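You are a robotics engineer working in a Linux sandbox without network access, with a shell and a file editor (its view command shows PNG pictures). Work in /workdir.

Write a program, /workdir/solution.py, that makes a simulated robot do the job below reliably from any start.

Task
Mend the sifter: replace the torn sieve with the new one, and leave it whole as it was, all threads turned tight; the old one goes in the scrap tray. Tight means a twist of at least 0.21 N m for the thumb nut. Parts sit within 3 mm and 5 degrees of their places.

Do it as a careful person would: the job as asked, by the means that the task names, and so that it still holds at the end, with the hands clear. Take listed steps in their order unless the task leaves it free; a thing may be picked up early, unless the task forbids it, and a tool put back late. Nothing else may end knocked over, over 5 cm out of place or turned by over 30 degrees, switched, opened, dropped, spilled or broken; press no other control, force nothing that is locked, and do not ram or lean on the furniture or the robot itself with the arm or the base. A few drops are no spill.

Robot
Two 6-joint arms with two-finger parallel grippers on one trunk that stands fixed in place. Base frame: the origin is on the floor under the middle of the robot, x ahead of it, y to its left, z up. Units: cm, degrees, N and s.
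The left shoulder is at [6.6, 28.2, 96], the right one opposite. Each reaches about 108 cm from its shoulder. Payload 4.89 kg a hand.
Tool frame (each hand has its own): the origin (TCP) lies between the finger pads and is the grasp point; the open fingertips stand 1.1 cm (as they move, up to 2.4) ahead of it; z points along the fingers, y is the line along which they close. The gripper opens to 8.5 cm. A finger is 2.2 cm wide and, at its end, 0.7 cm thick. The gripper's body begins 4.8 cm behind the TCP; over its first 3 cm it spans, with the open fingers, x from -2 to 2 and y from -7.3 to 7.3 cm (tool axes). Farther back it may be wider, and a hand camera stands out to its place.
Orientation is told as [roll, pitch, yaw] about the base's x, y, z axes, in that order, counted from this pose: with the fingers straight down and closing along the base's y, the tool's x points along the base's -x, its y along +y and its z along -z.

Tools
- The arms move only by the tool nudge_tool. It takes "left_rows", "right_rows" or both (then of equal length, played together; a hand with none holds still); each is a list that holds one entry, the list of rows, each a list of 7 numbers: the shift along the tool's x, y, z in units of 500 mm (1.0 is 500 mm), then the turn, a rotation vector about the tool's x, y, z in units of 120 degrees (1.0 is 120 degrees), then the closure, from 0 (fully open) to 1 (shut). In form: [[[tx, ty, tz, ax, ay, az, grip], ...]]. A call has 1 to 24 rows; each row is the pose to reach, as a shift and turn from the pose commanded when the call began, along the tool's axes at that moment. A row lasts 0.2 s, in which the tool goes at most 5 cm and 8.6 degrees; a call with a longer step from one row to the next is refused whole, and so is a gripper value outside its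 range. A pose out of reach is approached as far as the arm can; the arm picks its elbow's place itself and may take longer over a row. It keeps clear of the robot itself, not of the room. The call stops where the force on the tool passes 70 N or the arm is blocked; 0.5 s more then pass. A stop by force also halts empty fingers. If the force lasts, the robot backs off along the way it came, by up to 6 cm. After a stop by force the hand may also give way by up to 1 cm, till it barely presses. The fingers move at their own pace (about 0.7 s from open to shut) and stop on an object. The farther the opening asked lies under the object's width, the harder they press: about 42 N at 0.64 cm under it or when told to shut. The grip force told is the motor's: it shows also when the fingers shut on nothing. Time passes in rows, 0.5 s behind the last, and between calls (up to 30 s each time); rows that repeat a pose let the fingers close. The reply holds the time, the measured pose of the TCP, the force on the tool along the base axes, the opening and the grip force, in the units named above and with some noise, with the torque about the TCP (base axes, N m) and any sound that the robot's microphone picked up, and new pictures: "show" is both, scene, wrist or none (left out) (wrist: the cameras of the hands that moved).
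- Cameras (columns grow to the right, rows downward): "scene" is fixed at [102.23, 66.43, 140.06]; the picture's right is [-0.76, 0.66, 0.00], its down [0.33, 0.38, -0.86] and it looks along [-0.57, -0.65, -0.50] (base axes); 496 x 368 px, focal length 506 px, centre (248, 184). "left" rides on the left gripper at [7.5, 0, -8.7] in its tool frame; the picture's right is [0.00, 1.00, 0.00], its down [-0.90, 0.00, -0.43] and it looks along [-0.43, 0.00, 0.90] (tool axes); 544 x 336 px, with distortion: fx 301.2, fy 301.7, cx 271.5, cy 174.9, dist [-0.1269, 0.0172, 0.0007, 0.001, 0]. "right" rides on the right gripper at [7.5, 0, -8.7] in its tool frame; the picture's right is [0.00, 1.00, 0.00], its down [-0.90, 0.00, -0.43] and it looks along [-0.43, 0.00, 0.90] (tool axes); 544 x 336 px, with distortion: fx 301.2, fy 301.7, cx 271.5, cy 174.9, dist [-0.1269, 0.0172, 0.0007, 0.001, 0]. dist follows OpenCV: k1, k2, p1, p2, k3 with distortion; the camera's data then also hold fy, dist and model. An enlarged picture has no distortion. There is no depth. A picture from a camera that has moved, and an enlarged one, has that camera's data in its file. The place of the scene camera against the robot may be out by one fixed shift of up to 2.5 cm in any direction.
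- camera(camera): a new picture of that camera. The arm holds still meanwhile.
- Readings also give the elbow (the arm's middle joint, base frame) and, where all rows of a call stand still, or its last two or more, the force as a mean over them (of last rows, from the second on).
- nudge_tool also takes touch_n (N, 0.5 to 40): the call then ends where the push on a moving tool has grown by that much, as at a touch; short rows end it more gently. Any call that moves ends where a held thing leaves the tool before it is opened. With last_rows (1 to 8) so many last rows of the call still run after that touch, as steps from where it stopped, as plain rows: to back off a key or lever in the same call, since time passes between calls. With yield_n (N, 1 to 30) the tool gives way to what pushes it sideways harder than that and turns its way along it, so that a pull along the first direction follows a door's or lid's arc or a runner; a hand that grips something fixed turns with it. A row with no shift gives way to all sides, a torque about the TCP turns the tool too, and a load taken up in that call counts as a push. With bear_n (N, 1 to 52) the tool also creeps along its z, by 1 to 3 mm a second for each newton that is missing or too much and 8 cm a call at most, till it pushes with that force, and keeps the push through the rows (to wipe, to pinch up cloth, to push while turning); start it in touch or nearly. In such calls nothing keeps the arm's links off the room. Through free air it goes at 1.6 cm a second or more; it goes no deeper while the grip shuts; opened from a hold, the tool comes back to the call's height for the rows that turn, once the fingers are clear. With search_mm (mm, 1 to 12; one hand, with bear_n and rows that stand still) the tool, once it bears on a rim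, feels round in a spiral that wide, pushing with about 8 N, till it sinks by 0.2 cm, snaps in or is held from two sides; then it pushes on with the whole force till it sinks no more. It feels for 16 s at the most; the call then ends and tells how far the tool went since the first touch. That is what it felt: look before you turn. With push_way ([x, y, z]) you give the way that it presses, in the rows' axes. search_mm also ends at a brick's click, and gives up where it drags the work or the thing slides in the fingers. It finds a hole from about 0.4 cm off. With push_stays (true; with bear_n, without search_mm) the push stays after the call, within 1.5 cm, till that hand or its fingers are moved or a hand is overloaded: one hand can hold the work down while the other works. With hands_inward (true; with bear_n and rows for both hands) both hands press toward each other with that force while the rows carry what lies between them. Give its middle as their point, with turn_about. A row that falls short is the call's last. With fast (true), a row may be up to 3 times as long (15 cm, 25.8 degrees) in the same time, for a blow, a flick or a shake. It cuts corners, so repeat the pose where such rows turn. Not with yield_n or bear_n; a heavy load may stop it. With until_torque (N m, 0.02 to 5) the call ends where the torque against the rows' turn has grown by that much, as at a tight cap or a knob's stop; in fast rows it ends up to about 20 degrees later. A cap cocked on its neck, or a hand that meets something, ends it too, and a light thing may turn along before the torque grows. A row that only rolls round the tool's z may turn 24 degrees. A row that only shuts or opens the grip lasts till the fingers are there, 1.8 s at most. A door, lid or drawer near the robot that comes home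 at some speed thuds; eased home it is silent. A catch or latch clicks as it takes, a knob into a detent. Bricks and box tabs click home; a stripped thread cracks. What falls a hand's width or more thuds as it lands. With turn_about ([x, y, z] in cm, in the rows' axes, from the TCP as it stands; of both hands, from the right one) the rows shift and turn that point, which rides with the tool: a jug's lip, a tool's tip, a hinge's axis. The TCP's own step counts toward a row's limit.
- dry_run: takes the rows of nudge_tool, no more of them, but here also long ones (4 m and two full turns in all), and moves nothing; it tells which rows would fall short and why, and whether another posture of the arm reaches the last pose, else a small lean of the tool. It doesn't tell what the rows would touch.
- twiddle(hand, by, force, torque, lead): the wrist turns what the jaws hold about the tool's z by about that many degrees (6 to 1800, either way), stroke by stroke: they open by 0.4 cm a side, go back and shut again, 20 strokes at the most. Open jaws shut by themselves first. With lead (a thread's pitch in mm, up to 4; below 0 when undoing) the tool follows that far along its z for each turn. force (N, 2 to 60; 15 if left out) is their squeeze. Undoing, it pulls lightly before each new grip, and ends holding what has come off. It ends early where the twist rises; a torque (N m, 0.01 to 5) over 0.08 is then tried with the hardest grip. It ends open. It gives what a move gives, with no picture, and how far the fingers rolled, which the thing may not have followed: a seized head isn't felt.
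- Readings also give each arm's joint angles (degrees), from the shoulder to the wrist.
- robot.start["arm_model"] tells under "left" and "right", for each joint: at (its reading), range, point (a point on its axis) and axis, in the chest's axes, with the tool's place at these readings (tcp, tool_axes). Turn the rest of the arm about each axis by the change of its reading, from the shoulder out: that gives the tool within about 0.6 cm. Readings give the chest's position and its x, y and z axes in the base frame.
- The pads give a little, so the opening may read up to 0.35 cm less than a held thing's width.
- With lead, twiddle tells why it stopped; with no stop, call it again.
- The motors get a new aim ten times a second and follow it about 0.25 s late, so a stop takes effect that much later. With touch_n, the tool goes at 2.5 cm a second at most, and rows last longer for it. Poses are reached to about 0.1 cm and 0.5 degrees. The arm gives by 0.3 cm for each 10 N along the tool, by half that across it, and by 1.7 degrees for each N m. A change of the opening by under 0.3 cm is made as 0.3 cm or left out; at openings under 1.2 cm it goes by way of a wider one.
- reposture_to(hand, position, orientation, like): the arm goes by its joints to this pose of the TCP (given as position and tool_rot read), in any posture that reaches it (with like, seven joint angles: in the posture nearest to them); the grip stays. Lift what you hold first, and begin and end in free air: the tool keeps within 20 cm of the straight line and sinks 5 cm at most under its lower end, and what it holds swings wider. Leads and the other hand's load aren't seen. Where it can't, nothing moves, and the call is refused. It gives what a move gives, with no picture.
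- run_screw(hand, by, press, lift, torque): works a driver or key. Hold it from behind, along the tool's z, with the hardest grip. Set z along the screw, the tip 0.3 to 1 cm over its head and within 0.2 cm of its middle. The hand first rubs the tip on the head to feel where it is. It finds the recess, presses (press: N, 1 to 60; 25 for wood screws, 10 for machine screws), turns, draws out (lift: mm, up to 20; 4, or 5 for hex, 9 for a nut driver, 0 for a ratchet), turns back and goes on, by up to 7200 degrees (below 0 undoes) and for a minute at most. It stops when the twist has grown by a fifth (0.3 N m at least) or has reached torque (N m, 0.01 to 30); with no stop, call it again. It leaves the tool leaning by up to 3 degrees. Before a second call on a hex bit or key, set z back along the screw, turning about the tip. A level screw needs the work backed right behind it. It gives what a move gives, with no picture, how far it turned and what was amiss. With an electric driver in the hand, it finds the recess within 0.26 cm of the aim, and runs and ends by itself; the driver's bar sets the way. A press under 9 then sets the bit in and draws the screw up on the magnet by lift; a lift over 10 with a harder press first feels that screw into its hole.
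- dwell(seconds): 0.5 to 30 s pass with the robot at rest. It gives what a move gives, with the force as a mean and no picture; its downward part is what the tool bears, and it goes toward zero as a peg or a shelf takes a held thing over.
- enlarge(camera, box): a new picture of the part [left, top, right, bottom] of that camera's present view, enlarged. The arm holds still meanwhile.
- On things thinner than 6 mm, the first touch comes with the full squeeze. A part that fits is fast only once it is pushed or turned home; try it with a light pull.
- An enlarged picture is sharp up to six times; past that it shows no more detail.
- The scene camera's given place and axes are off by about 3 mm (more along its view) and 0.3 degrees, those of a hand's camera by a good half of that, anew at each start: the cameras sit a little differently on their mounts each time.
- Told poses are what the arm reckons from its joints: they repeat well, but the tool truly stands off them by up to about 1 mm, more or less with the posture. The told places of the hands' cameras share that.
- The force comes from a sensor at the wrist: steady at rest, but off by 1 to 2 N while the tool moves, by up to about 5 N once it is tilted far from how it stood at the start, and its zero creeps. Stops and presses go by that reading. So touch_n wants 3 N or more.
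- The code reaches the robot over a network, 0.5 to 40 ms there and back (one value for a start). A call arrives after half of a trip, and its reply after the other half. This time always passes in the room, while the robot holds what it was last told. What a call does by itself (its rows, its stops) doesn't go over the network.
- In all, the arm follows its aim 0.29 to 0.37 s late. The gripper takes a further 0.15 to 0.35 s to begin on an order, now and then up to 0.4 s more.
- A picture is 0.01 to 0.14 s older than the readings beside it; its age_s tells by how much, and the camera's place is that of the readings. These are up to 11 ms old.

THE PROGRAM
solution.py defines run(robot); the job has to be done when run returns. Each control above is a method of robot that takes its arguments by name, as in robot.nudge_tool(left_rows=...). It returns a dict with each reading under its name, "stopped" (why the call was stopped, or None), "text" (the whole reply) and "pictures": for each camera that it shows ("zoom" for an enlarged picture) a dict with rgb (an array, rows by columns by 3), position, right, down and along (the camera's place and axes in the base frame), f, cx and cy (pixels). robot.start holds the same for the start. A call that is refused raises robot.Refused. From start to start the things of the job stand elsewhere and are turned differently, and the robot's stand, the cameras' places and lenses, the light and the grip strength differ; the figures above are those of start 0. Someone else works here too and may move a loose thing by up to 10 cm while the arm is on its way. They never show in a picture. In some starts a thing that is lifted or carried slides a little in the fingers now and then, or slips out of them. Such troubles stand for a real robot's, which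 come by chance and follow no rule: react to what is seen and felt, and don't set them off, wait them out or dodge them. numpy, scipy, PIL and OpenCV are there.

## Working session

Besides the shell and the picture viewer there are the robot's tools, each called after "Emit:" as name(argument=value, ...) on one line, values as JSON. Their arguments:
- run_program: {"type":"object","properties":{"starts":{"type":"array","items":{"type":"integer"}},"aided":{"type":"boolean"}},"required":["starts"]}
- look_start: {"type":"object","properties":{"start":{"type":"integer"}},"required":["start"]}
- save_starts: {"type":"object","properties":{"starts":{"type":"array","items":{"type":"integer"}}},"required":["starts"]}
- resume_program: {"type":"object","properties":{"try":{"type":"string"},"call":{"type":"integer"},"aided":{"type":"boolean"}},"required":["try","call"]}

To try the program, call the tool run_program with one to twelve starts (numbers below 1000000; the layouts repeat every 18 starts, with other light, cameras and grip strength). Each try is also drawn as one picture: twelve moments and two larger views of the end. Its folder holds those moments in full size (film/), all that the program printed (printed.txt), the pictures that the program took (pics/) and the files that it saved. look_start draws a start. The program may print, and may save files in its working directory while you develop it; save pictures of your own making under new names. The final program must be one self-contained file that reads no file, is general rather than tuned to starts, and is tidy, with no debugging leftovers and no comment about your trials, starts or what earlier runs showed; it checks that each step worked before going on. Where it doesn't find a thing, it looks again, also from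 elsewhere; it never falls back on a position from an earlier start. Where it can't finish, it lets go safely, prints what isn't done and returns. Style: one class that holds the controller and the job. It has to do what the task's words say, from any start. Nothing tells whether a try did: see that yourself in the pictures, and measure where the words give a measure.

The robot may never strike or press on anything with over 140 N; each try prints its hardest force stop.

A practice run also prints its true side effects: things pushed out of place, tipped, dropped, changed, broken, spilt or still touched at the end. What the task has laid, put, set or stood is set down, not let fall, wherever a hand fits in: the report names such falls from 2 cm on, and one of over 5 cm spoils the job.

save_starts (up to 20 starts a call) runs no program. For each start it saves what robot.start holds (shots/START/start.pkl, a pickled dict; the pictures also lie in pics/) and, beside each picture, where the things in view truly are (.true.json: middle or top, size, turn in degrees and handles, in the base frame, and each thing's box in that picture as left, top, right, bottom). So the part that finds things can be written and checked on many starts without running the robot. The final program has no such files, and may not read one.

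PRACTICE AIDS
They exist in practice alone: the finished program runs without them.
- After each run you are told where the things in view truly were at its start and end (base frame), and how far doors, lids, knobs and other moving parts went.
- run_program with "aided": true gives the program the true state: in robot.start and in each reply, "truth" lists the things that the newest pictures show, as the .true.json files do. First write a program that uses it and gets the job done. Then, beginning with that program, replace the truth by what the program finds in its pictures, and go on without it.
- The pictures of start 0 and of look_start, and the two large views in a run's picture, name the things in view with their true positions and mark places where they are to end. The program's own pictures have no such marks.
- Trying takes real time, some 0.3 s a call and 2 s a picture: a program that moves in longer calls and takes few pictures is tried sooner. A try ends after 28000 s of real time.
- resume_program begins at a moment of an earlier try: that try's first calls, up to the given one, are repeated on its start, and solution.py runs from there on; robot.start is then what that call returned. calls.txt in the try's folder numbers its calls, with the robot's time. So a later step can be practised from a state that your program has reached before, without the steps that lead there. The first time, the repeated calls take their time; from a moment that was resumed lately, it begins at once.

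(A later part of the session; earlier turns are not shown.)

```bash
cd /workdir && cat src/0_head.py src/1_job.py src/2_threads.py
```

```text
"""Mend the sifter: take it apart, scrap the torn sieve and rebuild it with the new one.

Lengths are in cm and angles in degrees. Poses are 4 x 4 matrices in the base frame. A part's
origin is the middle of its top. A hand's origin is its TCP, with z from the fingers up to the
wrist, y along the closing line and x away from the camera. A grip is the hand's pose in the
frame of the part. One arm works at a time while the other waits at its side.
"""
import itertools
import math
from types import SimpleNamespace

import cv2
import numpy as np
from numpy.linalg import inv, norm
from scipy.optimize import least_squares
from scipy.spatial.transform import Rotation

# The robot.
TOOL_AXES = np.diag([-1.0, 1.0, -1.0, 1.0])
UPPER_ARM, FOREARM, ARM_OFFSET, WRIST_LINK, HAND_LENGTH = 42.5, 39.2, 13.3, 10.0, 24.2
WRIST_RANGE = 168.0
EASY_REACH = 86.0
FULL_OPENING = 8.5
FINGERTIP = 2.5
PINCH = 1.8

# The sifter, and the table that it stands on.
TABLE = 76.0
ROD_OFFSET = 8.0
ROD_TOP = TABLE + 20.0
NUT_TOP = TABLE + 20.7
BAR_TOP = TABLE + 19.1
LID_TOP = TABLE + 17.7
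TOP_RIM = TABLE + 15.3
SIEVE_STEP = 3.2
TRAY_FLOOR = TABLE + 0.4
THREAD_PITCH = 0.125
THREAD_TURNS = 6.2
SEAT_TORQUE = 0.12
TIGHT_TORQUE = 0.30

# Colours as lowest and highest hue, saturation and value.
GREY = ((-180, 0.0, 0.1), (180, 0.25, 1.0))
DULL = ((-180, 0.0, 0.2), (180, 0.45, 1.0))
PALE = ((15, 0.1, 0.45), (65, 0.6, 1.0))
RED = ((-25, 0.25, 0.2), (14, 1.0, 1.0))
WOOD = ((15, 0.3, 0.12), (45, 0.9, 1.0))
CLEARLY_SEEN = 0.55

# The map of the table: its corner and its size, in cells of 1 cm.
MAP_CORNER, MAP_SIZE = (10, -90), (120, 180)


class SifterMender:
    """Controls both arms and does the job.

    A step that is worth another go raises InterruptedError; RuntimeError ends the job.
    """

    def __init__(self, robot):
        self.robot = robot
        self.state = robot.start
        self.shapes = self._make_shapes()
        self.arms = [self._make_arm("left", 1), self._make_arm("right", -1)]
        self.arm = self.arms[1]
        self.held = self.grip = None
        self.stand = self.table_room = None

        def thing(name, shape, top=None, x=0.0, mounted=True):
            seat = None if top is None else self._pose(x=x, z=top)
            return SimpleNamespace(name=name, shape=self.shapes[shape], seat=seat,
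                                   mounted=mounted, pose=None, spot=None)

        self.nuts = [thing("first nut", "nut", NUT_TOP, -ROD_OFFSET),
                     thing("second nut", "nut", NUT_TOP, ROD_OFFSET)]
        self.bar = thing("clamp bar", "bar", BAR_TOP)
        self.lid = thing("lid", "lid", LID_TOP)
        self.upper = thing("upper sieve", "sieve", TOP_RIM)
        self.torn = thing("torn sieve", "torn sieve", TOP_RIM - SIEVE_STEP)
        self.lower = thing("lower sieve", "sieve", TOP_RIM - 2 * SIEVE_STEP)
        self.new = thing("new sieve", "sieve", TOP_RIM - SIEVE_STEP, mounted=False)
        self.tray = thing("scrap tray", "tray", mounted=False)
        self.things = [*self.nuts, self.bar, self.lid, self.upper, self.torn, self.new,
                       self.lower, self.tray]

    def _make_arm(self, name, side):
        start, chest = self.state, np.array(self.state["chest axes"]).T
        hand = self._pose(*start[f"{name}_position"], *start[f"{name}_tool_rot"])
        base = start["chest position"] + chest @ start["arm_model"][name]["point"][0]
        return SimpleNamespace(
            name=name, side=side, base=base, opening=FULL_OPENING, lens=start["pictures"][name],
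            mount=inv(hand) @ self._camera_pose(start["pictures"][name]), correction=None,
            home=self._pose(*base + (36, 6 * side, 24)))

    # ---- The job

    def run(self):
        covers = [self.bar, self.lid, self.upper]
        steps = [("find the sifter, the new sieve and the tray", self._survey)]
        steps += [(f"unscrew the {nut.name}", self._unscrew, nut) for nut in self.nuts]
        steps += [(f"take off the {part.name}", self._park, part) for part in covers]
        steps += [("put the torn sieve in the tray", self._scrap)]
        steps += [(f"put on the {part.name}", self._mount, part)
                  for part in (self.new, *covers[::-1])]
        steps += [(f"screw the {nut.name} tight", self._screw_on, nut) for nut in self.nuts]
        try:
            while steps:
                self._attempt(*steps[0])
                print("Done:", steps.pop(0)[0])
        except (RuntimeError, InterruptedError, self.robot.Refused) as error:
            print(f"Giving up: {error}. Not done:", "; ".join(step[0] for step in steps))
        self._withdraw()

    def _attempt(self, title, step, *arguments):
        """Do a step, going on from wherever a mishap has left the part."""
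        for attempt in range(6):
            try:
                if self.held and attempt % 2 == 0:
                    self._park(self.held)
                return step(*arguments)
            except InterruptedError as error:
                print(f"Trying again to {title}: {error}")
        raise RuntimeError(f"could not {title}")

    def _withdraw(self):
        """Set down whatever is still held and take the hand clear."""
        for action in (lambda: self._park(self.held), self._release):
            try:
                if self.held:
                    action()
            except (RuntimeError, InterruptedError, self.robot.Refused) as error:
                print("While letting go:", error)
        try:
            self._travel(self.arm.home)
        except (InterruptedError, self.robot.Refused) as error:
            print("While withdrawing:", error)

    def _survey(self):
        """Find the things of the job, map the bare table and set aside a spot for each part."""
        wanted = [(self.nuts[0].shape, NUT_TOP)]
        wanted += [(thing.shape, TABLE + thing.shape.height) for thing in (self.new, self.tray)]
        views, found = [], [[], [], []]
        for arm in self.arms:
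            self._use(arm)
            for view in self._sweep():
                views.append(view)
                for sightings, (shape, z) in zip(found, wanted):
                    sightings += self._detect(view, shape, self._centre_of(view, z), 35)
            stand = self._pair(found[0], found[0])
            if stand is not None and all(found):
                break
        else:
            raise InterruptedError("something is not in sight")
        self._set_stand(stand)
        self.new.pose, self.tray.pose = (max(seen, key=lambda s: s[1])[0] for seen in found[1:])
        self._map_table(views)
        if not self._plan(self.torn, self._tray_places(), self._choices(self.torn)):
            self._reserve(self.torn, self.arms)
        for nut in self.nuts:
            self._reserve(nut, [self._plan_turning(nut).arm])
        for part in (self.bar, self.upper, self.lid):
            self._reserve(part, [self._nearest_arm(part)])

    def _park(self, part):
        """Set a part down on its spot on the table."""
        if part.spot is None:
            self._reserve(part, [self.arm if self.held else self._nearest_arm(part)])
        places = self._turns(part, part.spot)
        self._fetch(part, places, self._choices(part), relay=False)
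        score, place = self._easiest(self.arm, part, self.grip, places)
        if score == -math.inf or self._set_down(place) > 1.0:
            self._block(part)
            raise InterruptedError(f"the spot for the {part.name} is not free")
        self._release()

    def _scrap(self):
        torn, tray = self.torn, self.tray
        self._fetch(torn, self._tray_places(), self._choices(torn))
        self._sight(tray)
        score, place = self._easiest(self.arm, torn, self.grip, self._tray_places())
        if score == -math.inf or self._set_down(place) > 0.8:
            raise InterruptedError("the sieve does not reach the floor of the tray")
        self._release()
        torn.spot = None
        self._confirm(torn, place, 1.5)

    def _tray_places(self):
        height = TRAY_FLOOR + self.torn.shape.height
        return self._turns(self.torn, self._at_height(self.tray.pose, height))

    def _mount(self, part):
        """Nest a sieve or the lid in the sieve below, or pass the bar over the rods."""
        self._fetch(part, [self.stand @ part.seat], self._choices(part))
        self._travel(self._hover(self.stand @ part.seat @ self.grip))
        if part is self.bar:
            self._sight_stand()
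            place, lead_in = self.stand @ part.seat, ROD_TOP - LID_TOP
        else:
            below = next(thing for thing in self.things if thing.mounted)
            self._sight(below)
            place, lead_in = self._at_height(below.pose, part.seat[2, 3]), 0.7
        if self._set_down(place, lead_in) > 0.35:
            raise InterruptedError(f"the {part.name} does not go home")
        self._release()
        part.mounted, part.spot = True, None
        self._confirm(part, place, 0.3)

    def _unscrew(self, nut):
        if nut.mounted:
            work = self._plan_turning(nut)
            nut.pose = self._with_yaw(nut.pose, work.low)
            self._use(work.arm)
            if not self._reach_for(nut, work.grip):
                raise InterruptedError(f"the {nut.name} has moved")
            self._run_off(nut, work)
        self._park(nut)

    def _screw_on(self, nut):
        work = self._plan_turning(nut)
        mouth = NUT_TOP + THREAD_TURNS * THREAD_PITCH
        if nut.mounted:
            self._unscrew(nut)
        place = self._with_yaw(self._at_height(self.stand @ nut.seat, mouth), work.high)
        self._fetch(nut, [place], [(work.arm, work.grip)])
        self._travel(self._hover(place @ self.grip))
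        if not self._sight_rod(nut, place):
            self._sight_stand()
            raise InterruptedError("the stand has moved")
        unloaded = self._weigh()
        if abs(self._set_down(place)) > 0.4:
            raise InterruptedError(f"the {nut.name} does not rest on its rod")
        self._turn(nut, self.grip, work.low - work.high, 14)
        if not self._is_caught(unloaded):
            raise InterruptedError(f"the {nut.name} has not caught the thread")
        self.held, nut.mounted, nut.spot = None, True, None
        nut.pose = place @ self._pose(z=THREAD_PITCH * (work.low - work.high) / 360)
        self._run_on(nut, work)
        self._release()
        self._confirm(nut, self._at_height(place, NUT_TOP), 0.3)

    # ---- Threads

    def _run_off(self, nut, work):
        """Undo a nut stroke by stroke, until it comes away with a light pull."""
        span = work.high - work.low
        unloaded = self._weigh()
        self._close_on(nut, 0.0)
        for _ in range(math.ceil((THREAD_TURNS + 2) * 360 / span)):
            self._turn(nut, work.grip, span)
            if not self._is_caught(unloaded):
                nut.mounted, self.held, self.grip = False, nut, work.grip
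                return self._lift()
            self._swing_back(nut, work, work.low)
            self._close_on(nut, nut.shape.squeeze)
        self._release()
        raise InterruptedError(f"the {nut.name} does not come off")

    def _run_on(self, nut, work):
        """Run a nut down its thread, slowly over the last turn, and turn it tight."""
        span = work.high - work.low
        while (to_go := (nut.pose[2, 3] - NUT_TOP) / THREAD_PITCH * 360) > -720:
            self._swing_back(nut, work, work.high)
            self._close_on(nut, nut.shape.squeeze)
            angle, rate = (min(span, to_go - 200), 23) if to_go > 260 else (span, 7)
            if not self._turn(nut, work.grip, -angle, rate, until_torque=SEAT_TORQUE):
                continue
            self._swing_back(nut, work, min(self._yaw_within(work) + 60, work.high))
            self._close_on(nut, 0.0)
            if self._turn(nut, work.grip, -44, 2, until_torque=TIGHT_TORQUE):
                if nut.pose[2, 3] < NUT_TOP + 1.5 * THREAD_PITCH:
                    return
                break
        self._release()
        raise InterruptedError(f"the {nut.name} does not tighten on the bar")

    def _turn(self, nut, grip, angle, rate=23, lead=THREAD_PITCH, **options):
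        """Turn the hand about a nut's axis, following the thread. Tells if the twist stopped it."""
        if not np.allclose(grip[:2, 2:], 0):
            rate = min(rate, 8)
        angles = np.linspace(0, angle, math.ceil(abs(angle) / rate) + 1)[1:]
        before = self._values(self._hand())[5]
        stopped = self._play([inv(grip) @ self._pose(z=lead * a / 360, yaw=a) @ grip
                              for a in angles], **options)
        if stopped and "torque" not in stopped:
            self._release()
            raise InterruptedError(stopped)
        sign = math.copysign(1, angle)
        turned = sign * ((sign * (self._values(self._hand())[5] - before) + 15) % 360 - 15)
        nut.pose = nut.pose @ self._pose(z=lead * turned / 360)
        return bool(stopped)

    def _swing_back(self, nut, work, yaw):
        """Let go of a nut on its rod and set the open fingers round it at another yaw."""
        self._set_opening(nut.shape.width + 1.2)
        self._turn(nut, work.grip, yaw - self._yaw_within(work), lead=0.0)
        self._follow([self._with_yaw(nut.pose, yaw) @ work.grip])

    def _yaw_within(self, work):
        middle = (work.low + work.high) / 2
        return middle + self._wrap(self._values(self._hand())[5] - middle)

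    def _is_caught(self, unloaded):
        """Whether the thread holds the gripped nut against a light pull."""
        for _ in range(2):
            self._follow([self._pose(z=0.2) @ self._hand()], hold=3)
            if self._reading("mean force")[2] < unloaded - 3.0:
                return True
        return False

    def _weigh(self):
        """The upward force that the wrist reads at rest."""
        self._play([np.eye(4)] * 3)
        return self._reading("mean force")[2]
```

```bash
cd /workdir && cat src/3_handling.py src/4_finding.py
```

```text
    # ---- Picking up and setting down

    def _fetch(self, part, places, choices, relay=True):
        """Pick a part up so that it can be set down at one of the places."""
        for _ in range(5):
            if self.held is part:
                return
            if part.pose is None:
                self._search(part)
            plan = self._plan(part, places, choices)
            if plan is None and relay:
                self._reserve(part, self.arms)
                self._park(part)
            elif plan is None:
                self._block(part)
                raise InterruptedError(f"no grip suits the {part.name} and its spot")
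            else:
                arm, grip, part.pose = plan
                self._use(arm)
                if self._reach_for(part, grip):
                    self._close_on(part, part.shape.squeeze)
                    part.mounted, self.held, self.grip = False, part, grip
                    self._lift()
        if self.held is not part:
            raise InterruptedError(f"the {part.name} is not where it was seen")

    def _reach_for(self, part, grip):
        """Bring the open fingers round a part. False if it turns out to be elsewhere."""
        if self.arm.correction is None:
            self._calibrate(part)
        self._travel(self._hover(part.pose @ grip), part.shape.opening)
        expected = part.pose
        self._sight(part, from_here=True)
        if self._apart(part.pose, expected) > 1.0 or self._apart(self._hand(), expected @ grip) > 1:
            return False
        if self._lower(part.pose @ grip) > 0.25:
            self._release()
            raise InterruptedError(f"the fingers do not get round the {part.name}")
        return True

    def _close_on(self, part, opening):
        self._set_opening(opening)
        if not self._grips(part):
            self._release()
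            raise InterruptedError(f"the fingers have missed the {part.name}")

    def _grips(self, part):
        width, nominal = self._reading("grip_width"), part.shape.width
        return self._reading("grip_force") > 5 and max(0.15, nominal - 0.5) < width < nominal + 0.6

    def _lift(self):
        """Draw the held part straight up, and leave it if it sticks."""
        part, start = self.held, self._hand()
        clear = self._at_height(start, min(start[2, 3] + 3.0, self._hover(start)[2, 3]))
        if self._follow([clear], 1.0, hold=0, touch_n=12):
            self._follow([start])
            self._release()
            part.mounted = part.pose[2, 3] > TABLE + 2 * part.shape.height
            raise InterruptedError(f"the {part.name} sticks")
        self._travel(self._hover(self._hand()))

    def _set_down(self, place, lead_in=0.0):
        """Lower the held part on to a place until it bears. Returns how far above it stays."""
        self._travel(self._hover(place @ self.grip))
        self._gauge()
        goal = place @ self.grip
        if self._ease(self.arm, goal, self.held) == -math.inf:
            raise InterruptedError(f"the {self.held.name} lies too askew in the fingers")
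        self._travel(self._hover(goal))
        gap = self._lower(goal, lead_in + 0.8, 1.2)
        if lead_in and gap > 0.2:
            self._follow([self._pose(z=-0.5) @ goal], 0.1, hold=0, touch_n=10)
        return self._hand()[2, 3] - goal[2, 3]

    def _lower(self, goal, slow=0.4, beyond=0.0):
        """Go straight down to a pose or past it, but only until something is felt."""
        for z, step, force in ((slow, 2.0, 6), (-beyond, 0.12, 4)):
            above = self._at_height(goal, self._hand()[2, 3])
            if self._follow([above, self._pose(z=z) @ goal], step, hold=0, touch_n=force):
                break
        return self._hand()[2, 3] - goal[2, 3]

    def _release(self):
        """Open the fingers a little and rise clear."""
        part, self.held = self.held, None
        if part:
            part.pose = self._resting(self._hand() @ inv(self.grip))
        self._set_opening(min(FULL_OPENING, self._reading("grip_width") + 1.3))
        self._travel(self._hover(self._hand()))

    def _resting(self, pose):
        return self._with_yaw(pose, self._values(pose)[5])

    # ---- Finding things

    def _sweep(self):
        """Wide pictures from high over the working arm's side of the table."""
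        for x, y, z in ((40, 40, 120), (62, 50, 118), (76, 30, 114), (58, 22, 120),
                        (44, 8, 120), (66, 0, 114)):
            self._travel(self._pose(x, y * self.arm.side, z), FULL_OPENING)
            yield self._picture()

    def _sight(self, thing, from_here=False):
        """Bring a thing's pose up to date, searching for it if it has left its place."""
        if not from_here:
            self._take_stance(thing.shape, thing.pose)
        seen = self._observe(thing.shape, thing.pose)
        if thing.mounted and (seen is None or self._apart(seen, thing.pose) > 0.7):
            self._sight_stand()
            self._take_stance(thing.shape, thing.pose)
            seen = self._observe(thing.shape, thing.pose)
        if seen is None:
            self._search(thing)
        else:
            thing.pose = seen

    def _confirm(self, part, place, tolerance):
        """Check that a part lies where it was set down."""
        seen = self._observe(part.shape, place)
        if seen is None:
            self._take_stance(part.shape, place, turn=90)
            seen = self._observe(part.shape, place)
        part.pose = place if seen is None else seen
        if seen is None or self._apart(seen, place) > tolerance:
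            raise InterruptedError(f"the {part.name} is not seen in its place")

    def _search(self, thing):
        """Look for a thing from several sides round where it last was, then over the table."""
        shape = thing.shape
        last = thing.pose if thing.pose is not None else self._hand()
        near = self._at_height(self._resting(last), TABLE + shape.height)
        others = [other for other in self.things if other is not thing and other is not self.held
                  and other.shape is shape and other.pose is not None and not other.mounted]

        def close_views():
            for turn in (0, 120, 120):
                self._take_stance(shape, near, 24, turn)
                yield self._picture()

        for count, view in enumerate(itertools.chain(close_views(), self._sweep())):
            area = (near, 16) if count < 3 else (self._centre_of(view, near[2, 3]), 35)
            for pose, _ in self._detect(view, shape, *area):
                if all(self._apart(pose, other.pose) > shape.radius for other in others):
                    thing.pose, thing.mounted = pose, False
                    return
        raise RuntimeError(f"the {thing.name} is nowhere to be seen")

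    def _rod_mark(self, nut):
        """What shows at the top of a nut's rod, and its pose."""
        if nut.mounted:
            return nut.shape, nut.pose
        shape = self.shapes["rod in bar" if self.bar.mounted else "bare rod"]
        return shape, self._at_height(self.stand @ nut.seat, ROD_TOP)

    def _sight_rod(self, nut, place):
        """Move a place on to the axis of a nut's rod. False if the rod is not seen."""
        shape, pose = self._rod_mark(nut)
        for turn in (0, 60):
            self._take_stance(shape, pose, turn=turn)
            seen = self._observe(shape, pose, 1.0)
            if seen is not None:
                place[:2, 3] = seen[:2, 3]
                return True
        return False

    def _sight_stand(self):
        """Bring the stand's pose up to date from its two rods."""
        for turn in (0, 120, 120, 120):
            ends = [np.eye(4), np.eye(4)]
            if all(self._sight_rod(nut, end) for nut, end in zip(self.nuts, ends)):
                stand = self._pair([(ends[0], 1)], [(ends[1], 1)])
                if stand is not None:
                    return self._set_stand(stand)
            middle = self._at_height(self.stand, ROD_TOP)
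            self._take_stance(self.bar.shape, middle, 18, turn)
            view = self._picture()
            stand = self._pair(*(self._detect(view, shape, self._at_height(middle, pose[2, 3]), 20)
                                 for shape, pose in map(self._rod_mark, self.nuts)))
            if stand is not None:
                self._set_stand(stand)
        raise InterruptedError("the rods of the stand are not in sight")

    def _pair(self, firsts, seconds):
        """The stand's pose from the best two sightings that lie as far apart as its rods."""
        axis = (1, 0) if self.stand is None else self.stand[:2, 0]
        pairs = [(p + q, a[:2, 3], b[:2, 3]) for a, p in firsts for b, q in seconds
                 if abs(self._apart(a, b) - 2 * ROD_OFFSET) < 0.6 and (b - a)[:2, 3] @ axis >= 0]
        if not pairs:
            return None
        _, a, b = max(pairs, key=lambda pair: pair[0])
        return self._pose(*(a + b) / 2, yaw=math.degrees(math.atan2(*(b - a)[::-1])))

    def _set_stand(self, stand):
        self.stand = stand
        for thing in self.things:
            if thing.mounted:
                z = (thing.seat if thing.pose is None else thing.pose)[2, 3]
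                thing.pose = self._at_height(stand @ thing.seat, z)

    def _observe(self, shape, near, reach=1.5):
        """The pose of a thing close to where it is expected, from where the hand is; or None."""
        view = self._picture(self._apply(near, self._hull(shape, reach)))
        seen = self._detect(view, shape, near, reach)
        return seen[0][0] if seen else None

    def _gauge(self):
        """Measure how the held part lies in the fingers."""
        shape, hand = self.held.shape, self._hand()
        expected = hand @ inv(self.grip)
        view = self._picture(self._apply(expected, self._hull(shape, 0.6)), hide_held=False)
        freedom = (0.3, 0.1, 0.3, 1.5, 4.0, 1.0)
        pose, support = self._fit(view, shape, expected, freedom)
        if support < CLEARLY_SEEN + 0.15:
            slides = itertools.product((-0.5, 0, 0.5), (-0.6, 0, 0.6), (-20, -8, 0, 8, 20))
            pose, support = max(
                (self._fit(view, shape, expected @ self._pose(x=x, z=z, pitch=pitch), freedom)
                 for x, z, pitch in slides), key=lambda fit: fit[1])
        if support >= CLEARLY_SEEN:
            self.grip = inv(pose) @ hand

    def _calibrate(self, thing):
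        """Find how the camera sits on its mount, from views of one thing from all round."""
        arm = self.arm
        self._travel(self._hover(self._hand()), FULL_OPENING)
        self._sight(thing)
        toward = (arm.base - thing.pose[:3, 3]) * (1, 1, 0)
        heading = self._posture(arm, thing.pose).heading
        cameras, pixels = [], []
        for back, height, turn in ((3.5, 6, 150), (8, 12, 110), (3.5, 6, 50),
                                   (3.5, 6, -50), (8, 12, -110), (3.5, 6, -150)):
            position = thing.pose[:3, 3] + back * toward / norm(toward) + (0, 0, height)
            self._travel(self._within_reach(self._pose(*position, yaw=heading + turn)))
            view = self._picture(self._apply(thing.pose, self._hull(thing.shape, 1.0)))
            for pose, _ in self._detect(view, thing.shape, thing.pose, 1.0)[:1]:
                cameras.append(view)
                pixels.append(self._project(view, pose[:3, 3]))
        if len(cameras) < 4:
            raise InterruptedError(f"the {thing.name} shows in too few pictures")

        def errors(unknown):
            point = thing.pose[:3, 3] + (*unknown[6:], 0)
            misses = [unknown[:6] / 0.25]
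            for camera, pixel in zip(cameras, pixels):
                moved = SimpleNamespace(**{**vars(camera),
                                           "pose": camera.pose @ self._pose(*unknown[:6])})
                misses.append((self._project(moved, point) - pixel)
                              / self._scale(camera, thing.pose) / 0.015)
            return np.concatenate(misses)

        result = least_squares(errors, np.zeros(8), loss="soft_l1", f_scale=2.0)
        if np.abs(result.fun).max() > 10:
            raise InterruptedError(f"the views of the {thing.name} disagree")
        arm.correction = self._pose(*result.x[:6])

    def _map_table(self, views):
        """For each cell of the table's plane, the distance to the nearest that is not bare wood."""
        cells, wood, seen = self._cells(), 0, 0
        stand = np.concatenate([self._apply(self._at_height(self.stand, z), self._ring(9.5)[0]
                                            * (1, 0.6, 1)) for z in (TABLE, NUT_TOP)])
        for view in views:
            self._mask(view, stand)
            pixels = self._project(view, cells)
            wood += self._sample(self._coloured(view, WOOD), pixels)
            seen += self._sample(view.free, pixels)
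        bare = np.uint8((wood > 0.45 * seen) & (seen > 0.5))
        bare = cv2.morphologyEx(bare, cv2.MORPH_CLOSE, np.ones((3, 3), np.uint8))
        self.table_room = cv2.distanceTransform(bare, cv2.DIST_L2, 5) - 0.5

    @staticmethod
    def _cells():
        x, y = (corner + np.arange(size) for corner, size in zip(MAP_CORNER, MAP_SIZE))
        return np.stack(np.meshgrid(x, y, [TABLE]), axis=-1)[:, :, 0]
```

```bash
cd /workdir && cat src/5_planning.py src/6_motion.py
```

```text
    # ---- Planning

    def _choices(self, part):
        """The arms and grips that may be used on a part: upright, or leaning for more reach."""
        side, depth = part.shape.pinch
        leans = (0, 8, -8, 16, -16, 25, 35) if part is self.torn else (0, 8, -8)
        return [(arm, self._make_grip(way * side, depth, lean, yaw)) for lean in leans
                for arm in self.arms for yaw in (0, 180) for way in ((1, -1) if side else (1,))]

    def _make_grip(self, side, depth, lean, yaw=0):
        return self._pose(y=side, z=depth, pitch=lean, yaw=yaw) @ self._pose(z=PINCH)

    def _turns(self, part, pose):
        """The poses that are the same for a part as the given one."""
        step = part.shape.period or 20
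        return [pose @ self._pose(yaw=yaw) for yaw in range(0, 360, step)]

    def _plan(self, part, places, choices):
        """The easiest arm, grip and reading of the part's pose for a move to one of the places."""
        sources = [part.pose] if part.mounted else self._turns(part, part.pose)
        best, plan = -math.inf, None
        for arm, grip in choices:
            lean = math.degrees(math.acos(min(1, grip[2, 2])))
            cost = lean / 3 + 3 * (arm is not self.arm)
            if 10 - cost > best and not (part.mounted and lean > 10):
                end, _ = self._easiest(arm, part, grip, places)
                start, source = self._easiest(arm, part, grip, sources, 1.5)
                if start + end - cost > best:
                    best, plan = start + end - cost, (arm, grip, source)
        return plan

    def _easiest(self, arm, part, grip, poses, bonus=0.0):
        """Score and pose of the easiest of a part's poses; the first one gets a bonus."""
        twist = self._posture(self.arm, self._hand()).twist
        scores = [self._ease(arm, pose @ grip, part) - bonus * (index > 0)
                  - abs(self._posture(arm, pose @ grip).twist - twist) / 300
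                  for index, pose in enumerate(poses)]
        return max(scores), poses[int(np.argmax(scores))]

    def _plan_turning(self, nut):
        """The arm, grip and range of yaws that give the longest strokes on a nut's rod."""
        plans = []
        for arm, lean in itertools.product(self.arms, (0, 8, -8)):
            grip = self._make_grip(*nut.shape.pinch, lean)
            seat = self.stand @ nut.seat
            yaws = self._posture(arm, seat).heading + np.arange(-160, 161, 10)
            usable = [self._ease(arm, self._with_yaw(seat, yaw) @ grip, nut) > -math.inf
                      for yaw in yaws]
            for good, run in itertools.groupby(zip(usable, yaws), key=lambda pair: pair[0]):
                run = [yaw for _, yaw in run]
                if good and run[-1] - run[0] >= 80:
                    merit = run[-1] - run[0] - 10 * abs(lean) + (arm is self._nearest_arm(self.lid))
                    plans.append(SimpleNamespace(arm=arm, grip=grip, low=run[0], high=run[-1],
                                                 merit=merit))
        if not plans:
            raise RuntimeError(f"the {nut.name} is out of reach")
        return max(plans, key=lambda plan: plan.merit)

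    def _nearest_arm(self, thing):
        """The first arm, unless only the other one has the thing within easy reach."""
        where = (self.stand if thing.mounted or thing.pose is None else thing.pose)[:2, 3]
        return min(self.arms, key=lambda arm: max(EASY_REACH, math.dist(arm.base[:2], where)))

    def _reserve(self, part, arms):
        """Choose a spot of bare table for a part, near the stand and in reach of the arms."""
        cells = self._cells()[..., :2]
        room = self.table_room
        taken = [self._columns(other, pose) for other in self.things if other is not part
                 for pose in (other.pose, other.spot) if pose is not None]
        for x, y, radius, _ in np.concatenate([self._stand_columns(), *taken]):
            room = np.minimum(room, norm(cells - (x, y), axis=-1) - radius)
        distance = norm(cells - self.stand[:2, 3], axis=-1)
        cost = distance - 1.2 * np.minimum(self.table_room - part.shape.radius, 12)
        for arm in arms:
            cost += 10 * np.maximum(norm(cells - arm.base[:2], axis=-1) - EASY_REACH, 0)
        best, part.spot = -math.inf, None
        for yaw in range(0, part.shape.period or 1, 15):
            axis = self._pose(yaw=yaw)[:2, 0]
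            margin = np.min([self._sample(room, cells - MAP_CORNER + x * axis)
                             for x in part.shape.centres], axis=0) - part.shape.radius
            merit = np.where((distance > 18) & (margin > 2), 4 * np.minimum(margin, 4) - cost,
                             -math.inf)
            if merit.max() > best:
                best, cell = merit.max(), cells.reshape(-1, 2)[merit.argmax()]
                part.spot = self._pose(*cell, TABLE + part.shape.height, yaw=yaw)
        if part.spot is None:
            raise RuntimeError(f"there is no room on the table for the {part.name}")

    def _block(self, part):
        """Give up a part's spot for good."""
        away = norm(self._cells()[..., :2] - part.spot[:2, 3], axis=-1)
        self.table_room, part.spot = np.minimum(self.table_room, away), None

    def _take_stance(self, shape, pose, height=5.0, turn=0):
        """Go where the camera sees a thing past the fingers and whatever they hold."""
        _, _, _, roll, pitch, yaw = self._values(self._hand())
        camera = self._camera(self.arm.lens, self.arm.mount, np.eye(4))
        points = self._apply(pose, self._hull(shape, 0.3))
        twist = self._posture(self.arm, self._hand()).twist
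        best, stance = -math.inf, None
        for change, x, y in itertools.product(range(-180, 180, 30), (-4, 0, 6, 14),
                                              (0, -4, 4, -8, 8, -13, 13)):
            hand = self._pose(*pose[:3, 3], yaw=yaw + turn + change) @ self._pose(
                -x, -y, height, roll, pitch)
            cost = abs(change) / 60 + math.hypot(x + 2, y) / 8
            if 10 - cost > best:
                hand = self._hover(hand)
                posture = self._posture(self.arm, hand)
                shown = self._sample(camera.free, self._project(camera, self._apply(
                    inv(hand), points))).mean()
                merit = 10 * shown - cost - abs(posture.twist - twist) / 300
                if posture.spare > 0.5 and abs(posture.twist) < WRIST_RANGE and merit > best:
                    best, stance = merit, hand
        if stance is None:
            raise InterruptedError("there is nowhere to look from")
        self._travel(stance)

    def _within_reach(self, pose, spare=1.0):
        """A safe pose at or above the given one, drawn toward the arm as far as need be."""
        toward = (self.arm.base - pose[:3, 3]) * (1, 1, 0)
        while self._posture(self.arm, self._hover(pose)).spare < spare:
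            pose = self._pose(*0.3 * toward / norm(toward)) @ pose
        return self._hover(pose)

    def _ease(self, arm, pose, part):
        """How comfortably a hand works on a part at a pose, up to 5; minus infinity if it can't."""
        posture = self._posture(arm, pose)
        if posture.spare < 0.3 or abs(posture.twist) > WRIST_RANGE:
            return -math.inf
        spare = self._posture(arm, self._hover(pose, arm=arm, part=part)).spare
        columns = [self._columns(other, other.pose) for other in self.things
                   if other is not part and other is not self.tray and other.pose is not None
                   and (other.seat is None or not other.mounted or not self._covers(other, part))]
        gap, dip = self._gaps(self._spheres(posture, pose, part.shape.opening),
                              np.concatenate([self._stand_columns(), *columns]))
        clearance = np.min(gap[dip > 0], initial=2.5)
        return -math.inf if spare < 0.3 or clearance < 0.4 else min(spare, 2.5) + clearance

    @staticmethod
    def _covers(other, part):
        """Whether a thing has to come off before a part of the sifter can be handled."""
        return other.seat[2, 3] > part.seat[2, 3]

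    def _hover(self, pose, arm=None, part=None):
        """The given pose, raised as far as the hand and its load need to move sideways."""
        spheres = self._spheres(self._posture(arm or self.arm, pose), pose, 4.0)
        part = part or self.held
        if part:
            shape = part.shape
            bottom = self._make_grip(*shape.pinch, 0)[2, 3] + shape.height
            extent = shape.radius + shape.pinch[0] + max(shape.centres)
            spheres = np.r_[spheres, [(*pose[:2, 3], pose[2, 3] - bottom + extent, extent)]]
        columns = [(0, 0, math.inf, TABLE + 4.0)]
        if self.stand is not None:
            columns.append((*self.stand[:2, 3], ROD_OFFSET + 1.5, NUT_TOP))
        gap, dip = self._gaps(spheres, np.array(columns))
        return self._pose(z=max(0.0, (dip + 1.0 - 3 * np.maximum(gap - 2.0, 0)).max())) @ pose

    @staticmethod
    def _gaps(spheres, columns):
        """For each sphere and upright column, their level gap and how far the top overlaps."""
        gap = norm(spheres[:, None, :2] - columns[:, :2], axis=-1) - spheres[:, 3:] - columns[:, 2]
        return gap, columns[:, 3] - spheres[:, 2:3] + spheres[:, 3:]

    def _spheres(self, posture, pose, opening):
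        """The hand, its camera and the forearm as rows of x, y, z and radius."""
        spheres = [(-7.5, 0, 10, 3.0), (0, 0, 11, 4.6), (0, 0, 17, 4.6), (0, 0, HAND_LENGTH, 4.5)]
        for side in (-1, 1):
            spheres += [(0, side * (opening / 2 + 0.2), 1.1 - FINGERTIP, 1.1),
                        (0, side * (opening / 2 + 1.5), 2.5, 1.8), (0, side * 4.5, 6.5, 2.5)]
        spheres = np.array(spheres)
        return np.r_[np.c_[self._apply(pose, spheres[:, :3]), spheres[:, 3]],
                     np.c_[posture.links, np.full(len(posture.links), 4.5)]]

    def _columns(self, thing, pose):
        """A thing as rows of x, y, radius and top."""
        centres = self._apply(pose, [(x, 0, 0) for x in thing.shape.centres])
        return np.insert(centres, 2, thing.shape.radius, axis=1)

    def _stand_columns(self):
        columns = np.array([(side * x, 0, radius, top) for side in (-1, 1) for x, radius, top
                            in ((4.0, 8.9, TABLE + 1.8), (ROD_OFFSET, 0.8, ROD_TOP - 0.8))])
        columns[:, :2] = self._apply(self.stand, columns[:, :3] * (1, 1, 0))[:, :2]
        return columns

    @staticmethod
    def _posture(arm, pose):
        """Spare reach, heading, wrist twist and points along the forearm for a hand's pose."""
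        up = pose[:3, 2]
        wrist = pose[:3, 3] + HAND_LENGTH * up - arm.base
        heading = math.atan2(wrist[1], wrist[0]) + arm.side * math.asin(
            min(1, ARM_OFFSET / math.hypot(*wrist[:2])))
        across = np.array([-math.sin(heading), math.cos(heading), 0])
        forward = np.cross(across, up)
        bend = wrist - WRIST_LINK * forward / norm(forward)
        end = bend + arm.side * ARM_OFFSET * across
        length = norm(end)
        along = min(UPPER_ARM, (UPPER_ARM ** 2 - FOREARM ** 2 + length ** 2) / (2 * length))
        rise = math.sqrt(UPPER_ARM ** 2 - along ** 2)
        elbow = (end * along + np.cross(end, across) * rise) / length
        return SimpleNamespace(
            spare=UPPER_ARM + FOREARM - length, heading=math.degrees(heading),
            twist=math.degrees(math.atan2(-forward @ pose[:3, 1], forward @ pose[:3, 0])),
            links=arm.base + np.r_[np.linspace(bend, end, 3), np.linspace(end, elbow, 7)[1:]])

    # ---- Motion

    def _use(self, arm):
        if arm is not self.arm:
            self._travel(self.arm.home)
            self.arm = arm

    def _travel(self, goal, opening=None):
        """Go to a pose over everything on the way, turning the way that the wrist allows."""
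        hand = self._hand()
        start, end = self._values(hand), self._values(goal)
        first, last = self._posture(self.arm, hand), self._posture(self.arm, goal)
        turn = last.twist - first.twist + last.heading - first.heading
        end[5] = start[5] + turn + self._wrap(end[5] - start[5] - turn)
        step = 3.0 if self.held else 4.5
        count = math.ceil(max(norm((end - start)[:3]) / step, norm((end - start)[3:]) / 7.5, 1))
        path = [self._within_reach(self._pose(*values), 0.15)
                for values in np.linspace(start, end, count + 1)]
        if path[0][2, 3] > start[2] + 1.0:
            self._follow(path[:1], step, hold=0)
        if opening is not None:
            self.arm.opening = opening
        if stopped := self._follow([*path[1:], goal], step, hold=2):
            raise InterruptedError(stopped)

    def _follow(self, path, step=4.0, hold=1, **options):
        """Go straight from the measured pose through the given ones. Returns why it stopped."""
        hand, poses = self._hand(), []
        for start, end in itertools.pairwise([hand, *path]):
            shift = (end - start)[:3, 3]
            turn = Rotation.from_matrix(start[:3, :3].T @ end[:3, :3]).as_rotvec()
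            count = math.ceil(max(norm(shift) / step, math.degrees(norm(turn)) / 8) - 0.02)
            for share in np.linspace(0, 1, max(count, 1) + 1)[1:]:
                pose = self._pose(*shift * share) @ start
                pose[:3, :3] = start[:3, :3] @ Rotation.from_rotvec(turn * share).as_matrix()
                poses.append(inv(hand) @ pose)
        return self._play(poses + poses[-1:] * hold, **options)

    def _set_opening(self, opening):
        self.arm.opening = opening
        self._play([np.eye(4)] * 2)

    def _play(self, poses, **options):
        """Move through poses given in the hand's own frame. Returns why it stopped, if it did."""
        origin, closure = np.eye(4), 1 - self.arm.opening / FULL_OPENING
        for first in range(0, len(poses), 24):
            rows, turn = [], np.zeros(3)
            for pose in poses[first:first + 24]:
                local = TOOL_AXES @ inv(origin) @ pose @ TOOL_AXES
                last, turn = turn, Rotation.from_matrix(local[:3, :3]).as_rotvec(degrees=True)
                if norm(turn - last) > 180:
                    turn *= 1 - 360 / norm(turn)
                rows.append(np.r_[local[:3, 3] / 50, turn / 120, closure].round(7).tolist())
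            origin = pose
            self.state = self.robot.nudge_tool(**{f"{self.arm.name}_rows": [rows]}, **options)
            if self.held and not self._grips(self.held):
                part, self.held = self.held, None
                part.pose = None
                raise InterruptedError(f"the {part.name} has slipped out of the fingers")
            if self.state["stopped"]:
                break
        return self.state["stopped"]

    def _reading(self, name):
        return self.state[f"{self.arm.name}_{name}"]

    def _hand(self):
        return self._pose(*self._reading("position"), *self._reading("tool_rot"))
```

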